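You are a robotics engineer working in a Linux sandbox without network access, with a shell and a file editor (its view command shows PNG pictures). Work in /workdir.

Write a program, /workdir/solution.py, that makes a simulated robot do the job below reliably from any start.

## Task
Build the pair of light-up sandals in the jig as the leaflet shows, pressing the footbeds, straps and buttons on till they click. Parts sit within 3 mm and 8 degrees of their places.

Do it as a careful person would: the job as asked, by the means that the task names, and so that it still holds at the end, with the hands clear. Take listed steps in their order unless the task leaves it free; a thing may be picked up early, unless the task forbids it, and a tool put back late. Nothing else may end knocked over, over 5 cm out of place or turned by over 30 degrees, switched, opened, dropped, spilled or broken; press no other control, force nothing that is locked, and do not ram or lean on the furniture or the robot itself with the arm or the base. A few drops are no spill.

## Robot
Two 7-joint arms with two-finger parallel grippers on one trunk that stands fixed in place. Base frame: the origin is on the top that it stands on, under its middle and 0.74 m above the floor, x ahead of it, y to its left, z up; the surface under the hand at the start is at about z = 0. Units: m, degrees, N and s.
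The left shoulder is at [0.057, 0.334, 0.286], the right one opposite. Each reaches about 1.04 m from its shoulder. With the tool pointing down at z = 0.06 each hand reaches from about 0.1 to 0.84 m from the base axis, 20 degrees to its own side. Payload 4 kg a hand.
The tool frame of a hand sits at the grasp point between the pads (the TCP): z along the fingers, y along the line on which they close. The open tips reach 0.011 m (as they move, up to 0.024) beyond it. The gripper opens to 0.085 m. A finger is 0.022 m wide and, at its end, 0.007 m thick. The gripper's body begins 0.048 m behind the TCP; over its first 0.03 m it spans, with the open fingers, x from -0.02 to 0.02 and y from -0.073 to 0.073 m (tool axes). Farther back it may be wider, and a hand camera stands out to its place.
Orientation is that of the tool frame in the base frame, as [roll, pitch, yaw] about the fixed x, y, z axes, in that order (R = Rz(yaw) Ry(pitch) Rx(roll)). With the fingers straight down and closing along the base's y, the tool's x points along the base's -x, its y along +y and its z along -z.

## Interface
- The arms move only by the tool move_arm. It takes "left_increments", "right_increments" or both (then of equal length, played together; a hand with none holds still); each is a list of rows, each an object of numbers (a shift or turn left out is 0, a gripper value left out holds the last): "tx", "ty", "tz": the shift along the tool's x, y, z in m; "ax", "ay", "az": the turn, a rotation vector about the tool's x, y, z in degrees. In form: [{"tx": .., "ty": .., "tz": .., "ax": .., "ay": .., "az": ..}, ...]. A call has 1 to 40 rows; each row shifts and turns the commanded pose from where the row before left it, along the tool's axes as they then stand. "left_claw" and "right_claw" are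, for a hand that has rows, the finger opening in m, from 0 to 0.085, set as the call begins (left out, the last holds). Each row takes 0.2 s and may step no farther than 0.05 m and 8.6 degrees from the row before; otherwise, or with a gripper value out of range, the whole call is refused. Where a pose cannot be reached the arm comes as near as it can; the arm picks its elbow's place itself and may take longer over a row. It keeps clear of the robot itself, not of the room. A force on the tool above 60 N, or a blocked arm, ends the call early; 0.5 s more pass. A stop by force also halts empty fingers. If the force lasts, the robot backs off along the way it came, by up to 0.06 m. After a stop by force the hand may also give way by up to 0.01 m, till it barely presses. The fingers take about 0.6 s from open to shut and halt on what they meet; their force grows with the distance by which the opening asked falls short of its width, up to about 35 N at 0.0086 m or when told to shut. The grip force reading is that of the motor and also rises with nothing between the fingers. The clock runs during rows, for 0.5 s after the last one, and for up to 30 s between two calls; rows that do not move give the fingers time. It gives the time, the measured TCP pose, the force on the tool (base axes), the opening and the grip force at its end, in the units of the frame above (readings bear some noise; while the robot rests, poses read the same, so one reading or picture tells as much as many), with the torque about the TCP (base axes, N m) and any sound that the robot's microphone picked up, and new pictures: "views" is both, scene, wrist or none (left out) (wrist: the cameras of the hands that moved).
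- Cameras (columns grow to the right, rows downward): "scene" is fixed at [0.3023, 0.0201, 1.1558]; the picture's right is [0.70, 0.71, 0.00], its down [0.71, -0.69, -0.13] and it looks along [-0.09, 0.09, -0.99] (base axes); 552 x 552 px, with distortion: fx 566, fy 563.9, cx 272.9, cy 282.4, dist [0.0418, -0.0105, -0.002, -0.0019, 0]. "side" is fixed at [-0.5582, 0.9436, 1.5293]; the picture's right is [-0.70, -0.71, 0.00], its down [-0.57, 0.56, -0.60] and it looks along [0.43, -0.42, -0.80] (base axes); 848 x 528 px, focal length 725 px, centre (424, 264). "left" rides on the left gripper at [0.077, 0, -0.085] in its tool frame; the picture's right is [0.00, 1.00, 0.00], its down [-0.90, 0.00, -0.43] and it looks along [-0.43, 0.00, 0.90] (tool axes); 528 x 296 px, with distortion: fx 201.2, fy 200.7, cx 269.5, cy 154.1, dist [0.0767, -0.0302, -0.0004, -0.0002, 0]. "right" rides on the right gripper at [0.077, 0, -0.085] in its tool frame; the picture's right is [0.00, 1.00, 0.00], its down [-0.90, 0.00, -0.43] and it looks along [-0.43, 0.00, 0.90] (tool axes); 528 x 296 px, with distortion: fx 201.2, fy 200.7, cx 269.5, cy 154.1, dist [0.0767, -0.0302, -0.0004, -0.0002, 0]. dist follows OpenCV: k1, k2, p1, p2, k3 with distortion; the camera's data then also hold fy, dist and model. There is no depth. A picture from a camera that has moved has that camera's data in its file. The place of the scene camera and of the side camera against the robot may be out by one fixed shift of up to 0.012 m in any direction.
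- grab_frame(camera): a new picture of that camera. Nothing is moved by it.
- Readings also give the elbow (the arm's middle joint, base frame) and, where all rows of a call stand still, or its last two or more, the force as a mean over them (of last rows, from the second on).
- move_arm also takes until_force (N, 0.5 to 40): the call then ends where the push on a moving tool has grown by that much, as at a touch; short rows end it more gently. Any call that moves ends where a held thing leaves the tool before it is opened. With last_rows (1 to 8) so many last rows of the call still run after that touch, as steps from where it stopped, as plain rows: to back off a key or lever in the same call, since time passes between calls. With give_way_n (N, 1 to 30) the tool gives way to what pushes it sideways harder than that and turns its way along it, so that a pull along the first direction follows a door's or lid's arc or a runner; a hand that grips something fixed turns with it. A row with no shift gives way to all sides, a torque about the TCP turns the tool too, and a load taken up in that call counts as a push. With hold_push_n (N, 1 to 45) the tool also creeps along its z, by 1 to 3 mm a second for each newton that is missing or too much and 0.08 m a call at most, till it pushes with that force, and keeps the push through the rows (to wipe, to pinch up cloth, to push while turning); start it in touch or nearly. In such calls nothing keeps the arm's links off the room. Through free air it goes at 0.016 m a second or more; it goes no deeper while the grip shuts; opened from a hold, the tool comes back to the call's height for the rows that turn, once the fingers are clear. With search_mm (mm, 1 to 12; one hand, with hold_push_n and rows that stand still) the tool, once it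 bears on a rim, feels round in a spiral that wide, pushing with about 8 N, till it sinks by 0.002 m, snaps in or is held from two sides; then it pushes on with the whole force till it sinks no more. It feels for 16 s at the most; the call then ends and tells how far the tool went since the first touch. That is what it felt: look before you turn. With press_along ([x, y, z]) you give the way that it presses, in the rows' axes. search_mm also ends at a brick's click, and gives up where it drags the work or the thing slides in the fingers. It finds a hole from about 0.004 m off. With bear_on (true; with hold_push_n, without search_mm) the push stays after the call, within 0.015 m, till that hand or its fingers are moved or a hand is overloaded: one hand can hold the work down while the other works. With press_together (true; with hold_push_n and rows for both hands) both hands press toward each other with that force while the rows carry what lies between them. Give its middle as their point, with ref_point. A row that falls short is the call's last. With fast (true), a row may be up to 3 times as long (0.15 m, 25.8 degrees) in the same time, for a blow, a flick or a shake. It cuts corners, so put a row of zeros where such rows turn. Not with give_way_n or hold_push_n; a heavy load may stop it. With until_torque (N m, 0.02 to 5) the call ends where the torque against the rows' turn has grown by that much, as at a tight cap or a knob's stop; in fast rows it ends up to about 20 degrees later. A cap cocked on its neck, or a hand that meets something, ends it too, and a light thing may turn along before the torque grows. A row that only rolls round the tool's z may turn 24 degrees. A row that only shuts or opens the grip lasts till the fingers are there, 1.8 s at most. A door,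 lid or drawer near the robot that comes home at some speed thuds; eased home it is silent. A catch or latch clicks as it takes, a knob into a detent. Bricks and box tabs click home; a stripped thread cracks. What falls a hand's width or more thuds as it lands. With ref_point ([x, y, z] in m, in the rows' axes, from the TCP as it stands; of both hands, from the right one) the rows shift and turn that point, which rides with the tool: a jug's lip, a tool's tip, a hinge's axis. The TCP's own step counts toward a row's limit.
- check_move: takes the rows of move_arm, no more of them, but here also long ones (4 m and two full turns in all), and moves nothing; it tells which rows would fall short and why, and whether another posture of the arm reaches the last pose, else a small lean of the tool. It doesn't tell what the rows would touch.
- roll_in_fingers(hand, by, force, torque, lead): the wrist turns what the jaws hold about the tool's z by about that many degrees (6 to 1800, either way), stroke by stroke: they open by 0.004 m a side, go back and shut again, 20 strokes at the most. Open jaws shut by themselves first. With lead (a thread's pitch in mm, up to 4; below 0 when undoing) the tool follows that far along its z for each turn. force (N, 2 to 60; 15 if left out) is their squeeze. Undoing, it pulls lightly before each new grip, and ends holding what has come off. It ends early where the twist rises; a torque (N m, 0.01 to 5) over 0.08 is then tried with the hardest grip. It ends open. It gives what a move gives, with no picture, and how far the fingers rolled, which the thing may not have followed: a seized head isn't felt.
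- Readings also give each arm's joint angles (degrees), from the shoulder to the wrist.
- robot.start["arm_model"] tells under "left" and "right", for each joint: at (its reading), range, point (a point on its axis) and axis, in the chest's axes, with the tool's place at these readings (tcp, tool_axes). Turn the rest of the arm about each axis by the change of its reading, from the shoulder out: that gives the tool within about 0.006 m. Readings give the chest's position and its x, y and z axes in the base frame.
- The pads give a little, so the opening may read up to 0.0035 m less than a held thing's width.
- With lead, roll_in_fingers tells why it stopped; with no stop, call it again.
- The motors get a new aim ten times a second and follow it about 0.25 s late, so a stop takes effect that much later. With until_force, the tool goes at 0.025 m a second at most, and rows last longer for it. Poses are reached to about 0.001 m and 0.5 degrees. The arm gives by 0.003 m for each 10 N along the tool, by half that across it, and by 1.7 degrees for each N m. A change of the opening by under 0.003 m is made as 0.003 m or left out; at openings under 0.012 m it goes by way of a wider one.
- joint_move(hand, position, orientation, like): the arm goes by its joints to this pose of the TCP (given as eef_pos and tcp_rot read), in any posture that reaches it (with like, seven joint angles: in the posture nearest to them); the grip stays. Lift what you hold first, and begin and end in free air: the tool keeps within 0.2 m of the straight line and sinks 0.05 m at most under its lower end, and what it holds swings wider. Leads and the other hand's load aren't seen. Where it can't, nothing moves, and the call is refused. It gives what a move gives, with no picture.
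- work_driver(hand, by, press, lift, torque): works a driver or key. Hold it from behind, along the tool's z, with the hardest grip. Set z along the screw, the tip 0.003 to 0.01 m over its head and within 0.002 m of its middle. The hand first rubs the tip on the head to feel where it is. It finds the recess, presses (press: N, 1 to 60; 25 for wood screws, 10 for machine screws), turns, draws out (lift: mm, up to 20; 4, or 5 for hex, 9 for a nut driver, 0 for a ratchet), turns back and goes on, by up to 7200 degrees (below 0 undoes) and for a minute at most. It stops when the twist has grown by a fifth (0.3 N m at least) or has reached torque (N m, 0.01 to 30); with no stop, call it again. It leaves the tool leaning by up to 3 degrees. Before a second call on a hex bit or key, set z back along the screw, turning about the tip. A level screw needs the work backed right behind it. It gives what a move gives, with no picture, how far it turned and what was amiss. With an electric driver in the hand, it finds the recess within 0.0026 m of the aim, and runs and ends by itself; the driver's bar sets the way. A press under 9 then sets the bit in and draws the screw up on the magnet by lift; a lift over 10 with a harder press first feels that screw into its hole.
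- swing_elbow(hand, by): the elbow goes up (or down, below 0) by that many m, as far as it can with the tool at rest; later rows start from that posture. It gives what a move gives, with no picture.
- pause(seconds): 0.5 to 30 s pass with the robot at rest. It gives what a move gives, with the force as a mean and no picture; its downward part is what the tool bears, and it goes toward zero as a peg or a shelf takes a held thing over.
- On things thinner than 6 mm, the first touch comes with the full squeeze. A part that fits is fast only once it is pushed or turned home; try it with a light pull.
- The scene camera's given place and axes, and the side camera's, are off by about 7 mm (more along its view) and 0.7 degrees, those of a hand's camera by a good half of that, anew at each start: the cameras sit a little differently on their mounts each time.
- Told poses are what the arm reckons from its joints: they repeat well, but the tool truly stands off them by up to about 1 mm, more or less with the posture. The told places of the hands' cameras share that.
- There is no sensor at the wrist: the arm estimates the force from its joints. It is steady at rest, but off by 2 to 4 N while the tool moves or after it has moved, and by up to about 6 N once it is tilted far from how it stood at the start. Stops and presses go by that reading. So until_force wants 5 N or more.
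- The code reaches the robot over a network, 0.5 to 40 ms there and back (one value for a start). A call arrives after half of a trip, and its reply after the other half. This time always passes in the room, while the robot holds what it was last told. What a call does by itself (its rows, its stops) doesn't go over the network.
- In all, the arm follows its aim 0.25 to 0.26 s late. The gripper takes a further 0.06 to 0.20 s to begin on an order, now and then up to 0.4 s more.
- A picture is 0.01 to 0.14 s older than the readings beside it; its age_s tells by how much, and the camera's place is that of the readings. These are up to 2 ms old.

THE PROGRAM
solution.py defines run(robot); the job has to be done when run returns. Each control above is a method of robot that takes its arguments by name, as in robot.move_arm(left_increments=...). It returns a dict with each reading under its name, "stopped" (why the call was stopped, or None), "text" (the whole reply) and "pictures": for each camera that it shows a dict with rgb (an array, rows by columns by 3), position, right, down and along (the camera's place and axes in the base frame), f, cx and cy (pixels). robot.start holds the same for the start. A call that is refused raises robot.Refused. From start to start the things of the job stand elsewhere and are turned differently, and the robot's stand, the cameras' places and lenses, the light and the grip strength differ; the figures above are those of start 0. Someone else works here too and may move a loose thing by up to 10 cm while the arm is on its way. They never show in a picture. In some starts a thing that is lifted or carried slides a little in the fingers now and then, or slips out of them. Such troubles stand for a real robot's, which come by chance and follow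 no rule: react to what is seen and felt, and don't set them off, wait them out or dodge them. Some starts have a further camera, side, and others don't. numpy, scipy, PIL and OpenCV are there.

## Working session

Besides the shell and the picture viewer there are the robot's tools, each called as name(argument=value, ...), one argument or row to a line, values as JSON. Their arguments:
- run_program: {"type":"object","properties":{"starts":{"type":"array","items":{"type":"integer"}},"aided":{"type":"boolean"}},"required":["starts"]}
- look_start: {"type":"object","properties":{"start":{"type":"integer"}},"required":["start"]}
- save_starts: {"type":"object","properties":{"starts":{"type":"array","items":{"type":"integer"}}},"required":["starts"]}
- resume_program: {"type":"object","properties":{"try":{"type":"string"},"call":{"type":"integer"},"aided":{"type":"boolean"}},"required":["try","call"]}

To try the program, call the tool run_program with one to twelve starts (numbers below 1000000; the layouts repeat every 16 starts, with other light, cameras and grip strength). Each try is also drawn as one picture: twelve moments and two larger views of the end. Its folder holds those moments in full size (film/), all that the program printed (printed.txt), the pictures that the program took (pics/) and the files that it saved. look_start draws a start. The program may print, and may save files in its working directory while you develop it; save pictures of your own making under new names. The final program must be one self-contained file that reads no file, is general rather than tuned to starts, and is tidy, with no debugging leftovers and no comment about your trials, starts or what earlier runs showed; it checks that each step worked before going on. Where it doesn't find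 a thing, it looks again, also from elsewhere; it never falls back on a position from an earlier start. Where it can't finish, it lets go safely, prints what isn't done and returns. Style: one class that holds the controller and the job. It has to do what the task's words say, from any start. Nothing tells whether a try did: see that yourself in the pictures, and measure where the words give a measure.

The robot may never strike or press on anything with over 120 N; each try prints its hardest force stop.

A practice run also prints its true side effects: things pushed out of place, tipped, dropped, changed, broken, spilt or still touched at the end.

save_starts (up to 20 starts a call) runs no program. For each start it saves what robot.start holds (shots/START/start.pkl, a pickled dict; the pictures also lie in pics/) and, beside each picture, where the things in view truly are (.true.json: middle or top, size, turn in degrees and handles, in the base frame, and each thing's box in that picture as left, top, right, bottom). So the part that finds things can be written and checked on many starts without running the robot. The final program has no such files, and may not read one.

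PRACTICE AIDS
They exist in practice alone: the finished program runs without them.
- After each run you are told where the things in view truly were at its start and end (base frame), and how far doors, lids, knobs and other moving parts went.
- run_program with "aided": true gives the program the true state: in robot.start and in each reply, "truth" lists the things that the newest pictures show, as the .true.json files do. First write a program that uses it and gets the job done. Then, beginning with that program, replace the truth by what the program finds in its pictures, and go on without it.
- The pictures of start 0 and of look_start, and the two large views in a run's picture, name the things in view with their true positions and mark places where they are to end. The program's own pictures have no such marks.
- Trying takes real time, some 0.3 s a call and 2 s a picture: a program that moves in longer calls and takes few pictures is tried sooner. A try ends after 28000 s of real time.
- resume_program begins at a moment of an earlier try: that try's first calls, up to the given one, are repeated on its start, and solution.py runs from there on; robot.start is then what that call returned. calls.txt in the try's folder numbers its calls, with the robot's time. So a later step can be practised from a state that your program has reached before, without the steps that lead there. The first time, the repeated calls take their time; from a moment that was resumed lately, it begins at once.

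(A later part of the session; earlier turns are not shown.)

run_program(
  starts=[160,161,162,163,164,165,166,167,168,169,170,171],
  aided=false,
)

```text
start 160: the program ran to its end; ended at 1219 s after 784 calls; force stops 0; side effects: none; picture: runs/035_start160/film.png
truly, at the start (base frame, m): left outsole middle [0.219, 0.353, 0.009], turned -96.0 degrees; light module middle [0.244, 0.709, 0.004], turned -136.0 degrees; arch shank middle [0.336, 0.633, 0.004], turned -110.0 degrees; ball cushion middle [0.079, 0.432, 0.004], turned -171.0 degrees; right outsole middle [0.334, 0.018, 0.009], turned -98.0 degrees; light module middle [0.378, -0.252, 0.004], turned -174.0 degrees; arch shank middle [0.331, -0.254, 0.004], turned -91.0 degrees; ball cushion middle [0.098, -0.084, 0.004], turned 46.0 degrees; left footbed middle [0.271, -0.118, 0.005], turned -94.0 degrees; toe strap middle [0.116, 0.641, 0.025], turned -154.0 degrees; flower button middle [0.387, 0.501, 0.005], turned -124.0 degrees; instep strap middle [0.418, 0.196, 0.03], turned -137.0 degrees; round button middle [0.449, 0.099, 0.005], turned -141.0 degrees; heel strap middle [0.432, 0.434, 0.023], turned -68.0 degrees; right footbed middle [0.268, 0.486, 0.005], turned -61.0 degrees; toe strap middle [0.509, -0.094, 0.025], turned 177.0 degrees
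truly, at the end (base frame, m): left outsole middle [0.276, 0.223, 0.019], turned -90.0 degrees; light module middle [0.221, 0.223, 0.019], turned 90.0 degrees; arch shank middle [0.266, 0.223, 0.019], turned 90.0 degrees; ball cushion middle [0.318, 0.223, 0.019], turned -4.0 degrees; right outsole middle [0.277, 0.117, 0.019], turned -90.0 degrees; light module middle [0.221, 0.117, 0.019], turned -89.0 degrees; arch shank middle [0.266, 0.117, 0.019], turned -90.0 degrees; ball cushion middle [0.318, 0.116, 0.019], turned 104.0 degrees; left footbed middle [0.277, 0.223, 0.029], turned -90.0 degrees; toe strap middle [0.315, 0.223, 0.044], turned 90.0 degrees; flower button middle [0.315, 0.223, 0.069], turned -151.0 degrees; instep strap middle [0.273, 0.223, 0.049], turned -90.0 degrees; round button middle [0.273, 0.223, 0.08], turned -110.0 degrees; heel strap middle [0.211, 0.223, 0.042], turned -90.0 degrees; right footbed middle [0.277, 0.117, 0.029], turned -90.0 degrees; toe strap middle [0.316, 0.117, 0.044], turned -90.0 degrees
[1219 s] both sandals are built

start 161: the program ran to its end; ended at 1415 s after 883 calls; force stops 0; side effects: none; picture: runs/035_start161/film.png
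truly, at the start (base frame, m): left outsole middle [0.272, 0.24, 0.009], turned -92.0 degrees; light module middle [0.092, 0.41, 0.004], turned -144.0 degrees; arch shank middle [0.248, 0.574, 0.004], turned -110.0 degrees; ball cushion middle [0.009, 0.466, 0.004], turned -24.0 degrees; right outsole middle [0.316, -0.083, 0.009], turned -91.0 degrees; light module middle [0.266, -0.425, 0.004], turned -28.0 degrees; arch shank middle [0.168, -0.404, 0.004], turned -49.0 degrees; ball cushion middle [0.493, -0.369, 0.004], turned 133.0 degrees; left footbed middle [0.216, -0.212, 0.005], turned -123.0 degrees; toe strap middle [0.116, 0.585, 0.025], turned 108.0 degrees; flower button middle [0.195, 0.435, 0.005], turned -122.0 degrees; instep strap middle [0.417, 0.279, 0.03], turned 43.0 degrees; round button middle [0.212, 0.508, 0.005], turned -42.0 degrees; heel strap middle [0.333, 0.498, 0.023], turned -97.0 degrees; right footbed middle [0.345, 0.384, 0.005], turned -89.0 degrees; toe strap middle [0.187, -0.495, 0.025], turned -164.0 degrees
truly, at the end (base frame, m): left outsole middle [0.276, 0.123, 0.019], turned -90.0 degrees; light module middle [0.22, 0.124, 0.019], turned -90.0 degrees; arch shank middle [0.265, 0.123, 0.019], turned 89.0 degrees; ball cushion middle [0.317, 0.124, 0.019], turned -99.0 degrees; right outsole middle [0.276, 0.017, 0.019], turned -90.0 degrees; light module middle [0.22, 0.017, 0.019], turned -90.0 degrees; arch shank middle [0.265, 0.017, 0.019], turned -90.0 degrees; left footbed middle [0.276, 0.123, 0.029], turned -90.0 degrees; toe strap middle [0.315, 0.123, 0.044], turned -90.0 degrees; flower button middle [0.315, 0.123, 0.069], turned -90.0 degrees; instep strap middle [0.273, 0.123, 0.049], turned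 90.0 degrees; round button middle [0.273, 0.123, 0.08], turned -102.0 degrees; heel strap middle [0.21, 0.123, 0.042], turned -91.0 degrees; right footbed middle [0.276, 0.017, 0.029], turned -90.0 degrees; toe strap middle [0.315, 0.017, 0.044], turned -90.0 degrees; flower button middle [0.315, 0.017, 0.069], turned 90.0 degrees
[1065 s] heel strap for the right sandal: it isn't where it was
[1415 s] both sandals are built

start 162: the program ran to its end; ended at 1990 s after 1089 calls; force stops 0; side effects: none; picture: runs/035_start162/film.png
truly, at the start (base frame, m): left outsole middle [0.221, 0.24, 0.009], turned -84.0 degrees; light module middle [0.016, 0.403, 0.004], turned -157.0 degrees; arch shank middle [0.263, 0.512, 0.004], turned -122.0 degrees; ball cushion middle [0.062, 0.566, 0.004], turned 129.0 degrees; right outsole middle [0.158, -0.094, 0.009], turned -116.0 degrees; light module middle [-0.004, -0.133, 0.004], turned -159.0 degrees; arch shank middle [0.189, -0.346, 0.004], turned -57.0 degrees; ball cushion middle [-0.006, -0.215, 0.004], turned 157.0 degrees; left footbed middle [0.208, -0.242, 0.005], turned -94.0 degrees; toe strap middle [0.396, 0.301, 0.025], turned 108.0 degrees; flower button middle [0.362, 0.193, 0.005], turned -51.0 degrees; instep strap middle [0.248, 0.582, 0.03], turned 123.0 degrees; round button middle [0.261, 0.454, 0.005], turned -20.0 degrees; heel strap middle [0.366, 0.507, 0.023], turned -32.0 degrees; right footbed middle [0.216, 0.389, 0.005], turned -98.0 degrees; toe strap middle [0.35, -0.255, 0.025], turned -6.0 degrees
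truly, at the end (base frame, m): left outsole middle [0.276, 0.123, 0.019], turned -90.0 degrees; light module middle [0.221, 0.123, 0.019], turned 91.0 degrees; arch shank middle [0.266, 0.123, 0.019], turned 90.0 degrees; ball cushion middle [0.318, 0.123, 0.019], turned 115.0 degrees; right outsole middle [0.276, 0.017, 0.019], turned -90.0 degrees; arch shank middle [0.266, 0.018, 0.019], turned -90.0 degrees; ball cushion middle [0.317, 0.018, 0.019], turned -171.0 degrees; left footbed middle [0.276, 0.123, 0.029], turned -90.0 degrees; toe strap middle [0.315, 0.123, 0.044], turned 90.0 degrees; flower button middle [0.315, 0.123, 0.069], turned -31.0 degrees; instep strap middle [0.273, 0.123, 0.049], turned 91.0 degrees; round button middle [0.273, 0.123, 0.08], turned -3.0 degrees; heel strap middle [0.211, 0.123, 0.042], turned -89.0 degrees; right footbed middle [0.276, 0.017, 0.029], turned -89.0 degrees; toe strap middle [0.315, 0.017, 0.044], turned 90.0 degrees; flower button middle [0.315, 0.017, 0.069], turned 30.0 degrees
[712 s] arch shank for the right sandal: it isn't where it was
[935 s] left footbed for the left sandal: it has slid in the fingers
[1328 s] heel strap for the right sandal: it slipped out of the fingers
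[1449 s] heel strap for the right sandal: it slipped out of the fingers
[1476 s] heel strap for the right sandal: no hand can get at it
[1497 s] heel strap for the right sandal: it isn't where it was
[1516 s] heel strap for the right sandal: no hand can get at it
[1599 s] heel strap for the right sandal: no hand can get at it
[1699 s] heel strap for the right sandal: it isn't where it was
[1843 s] round button for the right sandal: it isn't where it was
[1990 s] both sandals are built

start 163: the program ran to its end; ended at 2043 s after 938 calls; force stops 0; side effects: none; picture: runs/035_start163/film.png
truly, at the start (base frame, m): left outsole middle [0.22, 0.098, 0.009], turned -91.0 degrees; light module middle [0.343, 0.029, 0.004], turned -167.0 degrees; arch shank middle [0.079, 0.256, 0.004], turned -124.0 degrees; ball cushion middle [0.457, 0.208, 0.004], turned -83.0 degrees; right outsole middle [0.274, -0.233, 0.009], turned -87.0 degrees; light module middle [-0.029, -0.453, 0.004], turned -149.0 degrees; arch shank middle [0.215, -0.541, 0.004], turned -110.0 degrees; ball cushion middle [0.084, -0.454, 0.004], turned -155.0 degrees; left footbed middle [0.25, -0.356, 0.005], turned -65.0 degrees; toe strap middle [0.152, 0.465, 0.025], turned -31.0 degrees; flower button middle [0.428, 0.327, 0.005], turned -178.0 degrees; instep strap middle [-0.055, 0.159, 0.03], turned 126.0 degrees; round button middle [0.235, 0.3, 0.005], turned -81.0 degrees; heel strap middle [-0.067, 0.339, 0.023], turned -169.0 degrees; right footbed middle [0.26, 0.23, 0.005], turned -102.0 degrees; toe strap middle [0.155, -0.622, 0.025], turned 86.0 degrees
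truly, at the end (base frame, m): left outsole middle [0.226, -0.026, 0.019], turned -90.0 degrees; light module middle [0.17, -0.026, 0.019], turned -91.0 degrees; ball cushion middle [0.266, -0.026, 0.019], turned -82.0 degrees; right outsole middle [0.227, -0.133, 0.019], turned -90.0 degrees; light module middle [0.171, -0.133, 0.019], turned 91.0 degrees; left footbed middle [0.226, -0.026, 0.029], turned -91.0 degrees; toe strap middle [0.265, -0.027, 0.044], turned -90.0 degrees; flower button middle [0.428, 0.327, 0.005], turned -178.0 degrees; instep strap middle [0.223, -0.026, 0.049], turned 89.0 degrees; round button middle [0.235, 0.3, 0.005], turned -81.0 degrees; heel strap middle [0.551, 0.238, 0.019], turned -169.0 degrees; right footbed middle [0.227, -0.133, 0.029], turned -90.0 degrees; toe strap middle [0.266, -0.133, 0.044], turned 90.0 degrees; flower button middle [0.378, -0.39, 0.005], turned 150.0 degrees; instep strap middle [0.224, -0.133, 0.049], turned -90.0 degrees; round button middle [0.275, -0.505, 0.005], turned -87.0 degrees
[336 s] light module for the left sandal: it slipped out of the fingers
[680 s] ball cushion for the right sandal: it isn't where it was
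[1158 s] heel strap for the left sandal: it slipped out of the fingers
[2027 s] the heel strap for the right sandal couldn't be fitted
[2043 s] not done: heel strap of the right sandal, round button of the left sandal, round button of the right sandal, flower button of the left sandal, flower button of the right sandal

start 164: the program ran to its end; ended at 1252 s after 823 calls; force stops 0; side effects: none; picture: runs/035_start164/film.png
truly, at the start (base frame, m): left outsole middle [0.277, 0.146, 0.009], turned -105.0 degrees; light module middle [0.233, 0.487, 0.004], turned -132.0 degrees; arch shank middle [0.166, 0.462, 0.004], turned -95.0 degrees; ball cushion middle [0.412, 0.001, 0.004], turned -57.0 degrees; right outsole middle [0.241, -0.221, 0.009], turned -95.0 degrees; light module middle [0.123, -0.419, 0.004], turned 166.0 degrees; arch shank middle [0.221, -0.426, 0.004], turned -102.0 degrees; ball cushion middle [0.345, -0.54, 0.004], turned 91.0 degrees; left footbed middle [0.296, -0.331, 0.005], turned -93.0 degrees; toe strap middle [0.24, 0.349, 0.025], turned -49.0 degrees; flower button middle [0.475, 0.289, 0.005], turned 29.0 degrees; instep strap middle [0.079, 0.248, 0.03], turned 173.0 degrees; round button middle [0.418, 0.263, 0.005], turned -20.0 degrees; heel strap middle [0.346, 0.454, 0.023], turned 127.0 degrees; right footbed middle [0.251, 0.258, 0.005], turned -90.0 degrees; toe strap middle [0.44, -0.464, 0.025], turned -35.0 degrees
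truly, at the end (base frame, m): left outsole middle [0.276, 0.024, 0.019], turned -90.0 degrees; light module middle [0.22, 0.024, 0.019], turned 90.0 degrees; arch shank middle [0.265, 0.023, 0.019], turned 90.0 degrees; ball cushion middle [0.317, 0.023, 0.019], turned -48.0 degrees; right outsole middle [0.276, -0.083, 0.019], turned -90.0 degrees; arch shank middle [0.264, -0.083, 0.019], turned -89.0 degrees; ball cushion middle [0.317, -0.082, 0.019], turned -178.0 degrees; left footbed middle [0.276, 0.024, 0.029], turned -90.0 degrees; toe strap middle [0.315, 0.023, 0.044], turned -91.0 degrees; flower button middle [0.315, 0.023, 0.069], turned 29.0 degrees; instep strap middle [0.273, 0.024, 0.049], turned 90.0 degrees; round button middle [0.273, 0.024, 0.08], turned -20.0 degrees; heel strap middle [0.211, 0.024, 0.042], turned -91.0 degrees; right footbed middle [0.276, -0.083, 0.029], turned -90.0 degrees; toe strap middle [0.315, -0.083, 0.044], turned 89.0 degrees; flower button middle [0.315, -0.083, 0.069], turned -30.0 degrees
[569 s] ball cushion for the left sandal: it isn't where it was
[1252 s] both sandals are built

start 165: the program ran to its end; ended at 1333 s after 843 calls; force stops 0; side effects: none; picture: runs/035_start165/film.png
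truly, at the start (base frame, m): left outsole middle [0.274, 0.087, 0.009], turned -91.0 degrees; light module middle [0.163, 0.368, 0.004], turned -150.0 degrees; arch shank middle [0.284, 0.366, 0.004], turned -107.0 degrees; ball cushion middle [0.346, 0.323, 0.004], turned -56.0 degrees; right outsole middle [0.274, -0.257, 0.009], turned -86.0 degrees; light module middle [0.323, -0.54, 0.004], turned 86.0 degrees; arch shank middle [0.176, -0.544, 0.004], turned -102.0 degrees; ball cushion middle [0.468, -0.373, 0.004], turned 174.0 degrees; left footbed middle [0.294, -0.36, 0.005], turned -91.0 degrees; toe strap middle [0.401, 0.055, 0.025], turned 68.0 degrees; flower button middle [0.293, 0.287, 0.005], turned -30.0 degrees; instep strap middle [0.082, 0.057, 0.03], turned 36.0 degrees; round button middle [0.115, -0.003, 0.005], turned -167.0 degrees; heel strap middle [0.153, 0.244, 0.023], turned 52.0 degrees; right footbed middle [0.29, 0.19, 0.005], turned -83.0 degrees; toe strap middle [0.217, -0.438, 0.025], turned -159.0 degrees
truly, at the end (base frame, m): left outsole middle [0.275, -0.027, 0.019], turned -90.0 degrees; light module middle [0.22, -0.027, 0.019], turned -90.0 degrees; arch shank middle [0.265, -0.027, 0.019], turned 90.0 degrees; ball cushion middle [0.317, -0.027, 0.019], turned -114.0 degrees; right outsole middle [0.275, -0.133, 0.019], turned -89.0 degrees; light module middle [0.22, -0.133, 0.019], turned 91.0 degrees; ball cushion middle [0.317, -0.133, 0.019], turned -156.0 degrees; left footbed middle [0.276, -0.027, 0.029], turned -90.0 degrees; toe strap middle [0.314, -0.027, 0.044], turned 90.0 degrees; flower button middle [0.314, -0.027, 0.069], turned -30.0 degrees; instep strap middle [0.272, -0.027, 0.049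], turned 90.0 degrees; round button middle [0.272, -0.027, 0.08], turned 149.0 degrees; heel strap middle [0.21, -0.027, 0.042], turned -90.0 degrees; right footbed middle [0.275, -0.133, 0.029], turned -89.0 degrees; toe strap middle [0.314, -0.132, 0.044], turned -89.0 degrees; flower button middle [0.314, -0.132, 0.069], turned -149.0 degrees
[1333 s] both sandals are built

start 166: the program ran to its end; ended at 1661 s after 973 calls; force stops 0; side effects: none; picture: runs/035_start166/film.png
truly, at the start (base frame, m): left outsole middle [0.169, 0.041, 0.009], turned -79.0 degrees; light module middle [0.365, 0.261, 0.004], turned -112.0 degrees; arch shank middle [0.274, 0.322, 0.004], turned -88.0 degrees; ball cushion middle [0.306, 0.241, 0.004], turned -173.0 degrees; right outsole middle [0.212, -0.318, 0.009], turned -86.0 degrees; light module middle [0.283, -0.663, 0.004], turned 122.0 degrees; arch shank middle [0.126, -0.544, 0.004], turned -53.0 degrees; ball cushion middle [-0.014, -0.459, 0.004], turned 115.0 degrees; left footbed middle [0.237, -0.436, 0.005], turned -86.0 degrees; toe strap middle [0.35, 0.051, 0.025], turned 133.0 degrees; flower button middle [0.123, 0.141, 0.005], turned -104.0 degrees; instep strap middle [0.395, 0.149, 0.03], turned -62.0 degrees; round button middle [0.055, 0.17, 0.005], turned -141.0 degrees; heel strap middle [0.204, 0.257, 0.023], turned 6.0 degrees; right footbed middle [0.24, 0.153, 0.005], turned -87.0 degrees; toe strap middle [0.101, -0.424, 0.025], turned -24.0 degrees
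truly, at the end (base frame, m): left outsole middle [0.277, -0.077, 0.019], turned -90.0 degrees; light module middle [0.221, -0.076, 0.019], turned -91.0 degrees; arch shank middle [0.267, -0.077, 0.019], turned -90.0 degrees; ball cushion middle [0.318, -0.077, 0.019], turned 155.0 degrees; right outsole middle [0.277, -0.183, 0.019], turned -90.0 degrees; light module middle [0.221, -0.183, 0.019], turned -89.0 degrees; ball cushion middle [0.318, -0.182, 0.019], turned -65.0 degrees; left footbed middle [0.277, -0.077, 0.029], turned -90.0 degrees; toe strap middle [0.316, -0.077, 0.044], turned 89.0 degrees; flower button middle [0.316, -0.077, 0.069], turned -151.0 degrees; instep strap middle [0.274, -0.077, 0.049], turned -90.0 degrees; round button middle [0.274, -0.077, 0.08], turned -171.0 degrees; heel strap middle [0.211, -0.076, 0.042], turned -92.0 degrees; right footbed middle [0.277, -0.183, 0.029], turned -90.0 degrees; toe strap middle [0.316, -0.183, 0.044], turned -90.0 degrees; flower button middle [0.316, -0.183, 0.069], turned -28.0 degrees
[488 s] arch shank for the right sandal: it slipped out of the fingers
[840 s] right footbed for the right sandal: it has slid in the fingers
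[1100 s] heel strap for the left sandal: it isn't where it was
[1424 s] flower button for the right sandal: it slipped out of the fingers
[1661 s] both sandals are built

start 167: the program ran to its end; ended at 1520 s after 917 calls; force stops 0; side effects: none; picture: runs/035_start167/film.png
truly, at the start (base frame, m): left outsole middle [0.258, 0.072, 0.009], turned -88.0 degrees; light module middle [0.189, 0.299, 0.004], turned -42.0 degrees; arch shank middle [0.26, 0.372, 0.004], turned -124.0 degrees; ball cushion middle [0.314, 0.294, 0.004], turned 6.0 degrees; right outsole middle [0.218, -0.277, 0.009], turned -89.0 degrees; light module middle [0.389, -0.518, 0.004], turned -107.0 degrees; arch shank middle [0.14, -0.515, 0.004], turned -111.0 degrees; ball cushion middle [0.299, -0.509, 0.004], turned -12.0 degrees; left footbed middle [0.256, -0.382, 0.005], turned -89.0 degrees; toe strap middle [0.178, 0.44, 0.025], turned -42.0 degrees; flower button middle [-0.018, 0.24, 0.005], turned -30.0 degrees; instep strap middle [0.446, 0.177, 0.03], turned -116.0 degrees; round button middle [0.283, 0.428, 0.005], turned 72.0 degrees; heel strap middle [-0.043, 0.095, 0.023], turned 180.0 degrees; right footbed middle [0.25, 0.198, 0.005], turned -99.0 degrees; toe strap middle [0.312, -0.588, 0.025], turned -166.0 degrees
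truly, at the end (base frame, m): left outsole middle [0.226, -0.027, 0.019], turned -90.0 degrees; arch shank middle [0.214, -0.027, 0.019], turned 90.0 degrees; ball cushion middle [0.266, -0.026, 0.019], turned 8.0 degrees; right outsole middle [0.227, -0.133, 0.019], turned -89.0 degrees; light module middle [0.171, -0.133, 0.019], turned 90.0 degrees; arch shank middle [0.215, -0.133, 0.019], turned 91.0 degrees; ball cushion middle [0.267, -0.132, 0.019], turned 80.0 degrees; left footbed middle [0.226, -0.027, 0.029], turned -90.0 degrees; toe strap middle [0.265, -0.027, 0.044], turned -90.0 degrees; flower button middle [0.265, -0.027, 0.069], turned -90.0 degrees; instep strap middle [0.223, -0.027, 0.049], turned -90.0 degrees; round button middle [0.223, -0.027, 0.08], turned 12.0 degrees; heel strap middle [0.16, -0.027, 0.042], turned -90.0 degrees; right footbed middle [0.227, -0.133, 0.029], turned -89.0 degrees; toe strap middle [0.266, -0.133, 0.044], turned -90.0 degrees; flower button middle [0.266, -0.133, 0.069], turned 151.0 degrees
[659 s] arch shank for the right sandal: it isn't where it was
[1256 s] heel strap for the right sandal: it isn't where it was
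[1520 s] both sandals are built

start 168: the program ran to its end; ended at 1323 s after 807 calls; force stops 0; side effects: none; picture: runs/035_start168/film.png
truly, at the start (base frame, m): left outsole middle [0.237, 0.232, 0.009], turned -96.0 degrees; light module middle [0.377, 0.322, 0.004], turned 105.0 degrees; arch shank middle [0.319, 0.493, 0.004], turned -131.0 degrees; ball cushion middle [0.387, 0.543, 0.004], turned -122.0 degrees; right outsole middle [0.281, -0.094, 0.009], turned -86.0 degrees; light module middle [0.187, -0.3, 0.004], turned 132.0 degrees; arch shank middle [0.274, -0.35, 0.004], turned -102.0 degrees; ball cushion middle [0.339, -0.331, 0.004], turned -140.0 degrees; left footbed middle [0.294, -0.209, 0.005], turned -72.0 degrees; toe strap middle [0.146, 0.556, 0.025], turned -17.0 degrees; flower button middle [0.33, 0.446, 0.005], turned -77.0 degrees; instep strap middle [0.266, 0.603, 0.03], turned 112.0 degrees; round button middle [0.467, 0.44, 0.005], turned -59.0 degrees; heel strap middle [0.094, 0.465, 0.023], turned -106.0 degrees; right footbed middle [0.256, 0.336, 0.005], turned -96.0 degrees; toe strap middle [0.196, -0.461, 0.025], turned -45.0 degrees
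truly, at the end (base frame, m): left outsole middle [0.277, 0.123, 0.019], turned -90.0 degrees; light module middle [0.222, 0.123, 0.019], turned 90.0 degrees; arch shank middle [0.267, 0.123, 0.019], turned 90.0 degrees; ball cushion middle [0.319, 0.123, 0.019], turned 176.0 degrees; right outsole middle [0.277, 0.017, 0.019], turned -90.0 degrees; light module middle [0.221, 0.016, 0.019], turned 90.0 degrees; arch shank middle [0.266, 0.017, 0.019], turned -90.0 degrees; ball cushion middle [0.318, 0.017, 0.019], turned -79.0 degrees; left footbed middle [0.277, 0.123, 0.029], turned -90.0 degrees; toe strap middle [0.316, 0.123, 0.044], turned -90.0 degrees; flower button middle [0.316, 0.123, 0.069], turned -149.0 degrees; instep strap middle [0.274, 0.123, 0.049], turned 89.0 degrees; round button middle [0.274, 0.123, 0.08], turned -119.0 degrees; heel strap middle [0.211, 0.124, 0.042], turned -90.0 degrees; right footbed middle [0.277, 0.017, 0.029], turned -90.0 degrees; toe strap middle [0.316, 0.017, 0.044], turned 90.0 degrees
[523 s] arch shank for the left sandal: it doesn't sit in its seat
[1323 s] both sandals are built

start 169: the program ran to its end; ended at 1627 s after 959 calls; force stops 0; side effects: none; picture: runs/035_start169/film.png
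truly, at the start (base frame, m): left outsole middle [0.209, -0.016, 0.009], turned -100.0 degrees; light module middle [0.04, -0.102, 0.004], turned 63.0 degrees; arch shank middle [0.239, 0.262, 0.004], turned -64.0 degrees; ball cushion middle [0.372, 0.367, 0.004], turned 139.0 degrees; right outsole middle [0.271, -0.362, 0.009], turned -106.0 degrees; light module middle [0.183, -0.689, 0.004], turned 68.0 degrees; arch shank middle [0.119, -0.621, 0.004], turned -48.0 degrees; ball cushion middle [0.174, -0.583, 0.004], turned -178.0 degrees; left footbed middle [0.22, -0.497, 0.005], turned -77.0 degrees; toe strap middle [0.429, 0.091, 0.025], turned 85.0 degrees; flower button middle [0.024, 0.104, 0.005], turned -36.0 degrees; instep strap middle [0.011, 0.241, 0.03], turned 75.0 degrees; round button middle [0.381, -0.01, 0.005], turned 64.0 degrees; heel strap middle [0.189, 0.353, 0.023], turned -1.0 degrees; right footbed middle [0.209, 0.119, 0.005], turned -71.0 degrees; toe strap middle [0.382, -0.621, 0.025], turned 17.0 degrees
truly, at the end (base frame, m): left outsole middle [0.226, -0.127, 0.019], turned -91.0 degrees; ball cushion middle [0.268, -0.127, 0.019], turned 78.0 degrees; right outsole middle [0.227, -0.233, 0.019], turned -90.0 degrees; arch shank middle [0.216, -0.234, 0.019], turned 91.0 degrees; left footbed middle [0.226, -0.127, 0.029], turned -91.0 degrees; toe strap middle [0.265, -0.127, 0.044], turned 89.0 degrees; flower button middle [0.265, -0.127, 0.069], turned -91.0 degrees; instep strap middle [0.223, -0.127, 0.049], turned -91.0 degrees; round button middle [0.223, -0.127, 0.08], turned 32.0 degrees; heel strap middle [0.161, -0.126, 0.042], turned -91.0 degrees; right footbed middle [0.227, -0.233, 0.029], turned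 -90.0 degrees; toe strap middle [0.266, -0.233, 0.044], turned 90.0 degrees; flower button middle [0.266, -0.233, 0.069], turned -150.0 degrees; instep strap middle [0.224, -0.233, 0.049], turned 90.0 degrees; round button middle [0.224, -0.233, 0.08], turned 43.0 degrees; heel strap middle [0.161, -0.233, 0.042], turned -90.0 degrees
[331 s] light module for the left sandal: it isn't where it was
[1627 s] both sandals are built

start 170: the program ran to its end; ended at 1317 s after 833 calls; force stops 0; side effects: none; picture: runs/035_start170/film.png
truly, at the start (base frame, m): left outsole middle [0.191, 0.047, 0.009], turned -83.0 degrees; light module middle [0.111, 0.26, 0.004], turned -69.0 degrees; arch shank middle [0.336, 0.246, 0.004], turned -125.0 degrees; ball cushion middle [0.423, 0.355, 0.004], turned -4.0 degrees; right outsole middle [0.23, -0.29, 0.009], turned -81.0 degrees; light module middle [0.124, -0.491, 0.004], turned -15.0 degrees; arch shank middle [0.215, -0.531, 0.004], turned -109.0 degrees; ball cushion middle [0.11, -0.564, 0.004], turned 177.0 degrees; left footbed middle [0.242, -0.409, 0.005], turned -110.0 degrees; toe strap middle [0.406, 0.088, 0.025], turned 125.0 degrees; flower button middle [0.35, 0.423, 0.005], turned 107.0 degrees; instep strap middle [0.319, 0.169, 0.03], turned 33.0 degrees; round button middle [0.43, -0.117, 0.005], turned -4.0 degrees; heel strap middle [0.456, 0.26, 0.023], turned 175.0 degrees; right footbed middle [0.187, 0.172, 0.005], turned -90.0 degrees; toe strap middle [0.276, -0.665, 0.025], turned 25.0 degrees
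truly, at the end (base frame, m): left outsole middle [0.276, -0.077, 0.019], turned -90.0 degrees; light module middle [0.22, -0.077, 0.019], turned -90.0 degrees; arch shank middle [0.265, -0.077, 0.019], turned -90.0 degrees; ball cushion middle [0.317, -0.077, 0.019], turned -65.0 degrees; right outsole middle [0.277, -0.183, 0.019], turned -90.0 degrees; light module middle [0.221, -0.183, 0.019], turned 91.0 degrees; arch shank middle [0.266, -0.184, 0.019], turned -89.0 degrees; ball cushion middle [0.318, -0.183, 0.019], turned -154.0 degrees; left footbed middle [0.276, -0.077, 0.029], turned -90.0 degrees; toe strap middle [0.315, -0.077, 0.044], turned 89.0 degrees; flower button middle [0.315, -0.077, 0.069], turned 28.0 degrees; instep strap middle [0.273, -0.077, 0.049], turned 90.0 degrees; round button middle [0.273, -0.077, 0.08], turned -34.0 degrees; heel strap middle [0.21, -0.076, 0.042], turned -91.0 degrees; right footbed middle [0.277, -0.183, 0.029], turned -90.0 degrees; toe strap middle [0.316, -0.183, 0.044], turned 90.0 degrees
[271 s] light module for the left sandal: the fingers didn't get hold of it
[419 s] light module for the right sandal: it isn't where it was
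[1317 s] both sandals are built

start 171: the program ran to its end; ended at 1402 s after 885 calls; force stops 0; side effects: none; picture: runs/035_start171/film.png
truly, at the start (base frame, m): left outsole middle [0.304, 0.146, 0.009], turned -85.0 degrees; light module middle [0.399, 0.273, 0.004], turned 141.0 degrees; arch shank middle [0.309, 0.451, 0.004], turned -114.0 degrees; ball cushion middle [0.486, 0.164, 0.004], turned 34.0 degrees; right outsole middle [0.295, -0.229, 0.009], turned -90.0 degrees; light module middle [0.39, -0.347, 0.004], turned -37.0 degrees; arch shank middle [0.268, -0.507, 0.004], turned -102.0 degrees; ball cushion middle [0.327, -0.535, 0.004], turned 69.0 degrees; left footbed middle [0.251, -0.318, 0.005], turned -90.0 degrees; toe strap middle [0.164, 0.42, 0.025], turned 40.0 degrees; flower button middle [0.084, 0.518, 0.005], turned -28.0 degrees; instep strap middle [0.17, 0.335, 0.03], turned 171.0 degrees; round button middle [0.431, 0.397, 0.005], turned 79.0 degrees; heel strap middle [0.529, 0.452, 0.023], turned -108.0 degrees; right footbed middle [0.231, 0.26, 0.005], turned -90.0 degrees; toe strap middle [0.382, -0.423, 0.025], turned -66.0 degrees
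truly, at the end (base frame, m): left outsole middle [0.277, 0.023, 0.019], turned -90.0 degrees; light module middle [0.221, 0.022, 0.019], turned 91.0 degrees; arch shank middle [0.266, 0.022, 0.019], turned 90.0 degrees; ball cushion middle [0.318, 0.022, 0.019], turned -40.0 degrees; right outsole middle [0.277, -0.083, 0.019], turned -90.0 degrees; light module middle [0.221, -0.084, 0.019], turned 91.0 degrees; arch shank middle [0.266, -0.083, 0.019], turned -89.0 degrees; ball cushion middle [0.317, -0.082, 0.019], turned 161.0 degrees; left footbed middle [0.277, 0.023, 0.029], turned -90.0 degrees; toe strap middle [0.316, 0.023, 0.044], turned 90.0 degrees; flower button middle [0.316, 0.023, 0.069], turned -150.0 degrees; instep strap middle [0.274, 0.023, 0.049], turned 90.0 degrees; round button middle [0.274, 0.023, 0.08], turned 20.0 degrees; heel strap middle [0.211, 0.023, 0.042], turned -90.0 degrees; right footbed middle [0.277, -0.083, 0.029], turned -89.0 degrees; toe strap middle [0.316, -0.083, 0.044], turned -89.0 degrees
[1402 s] both sandals are built
```

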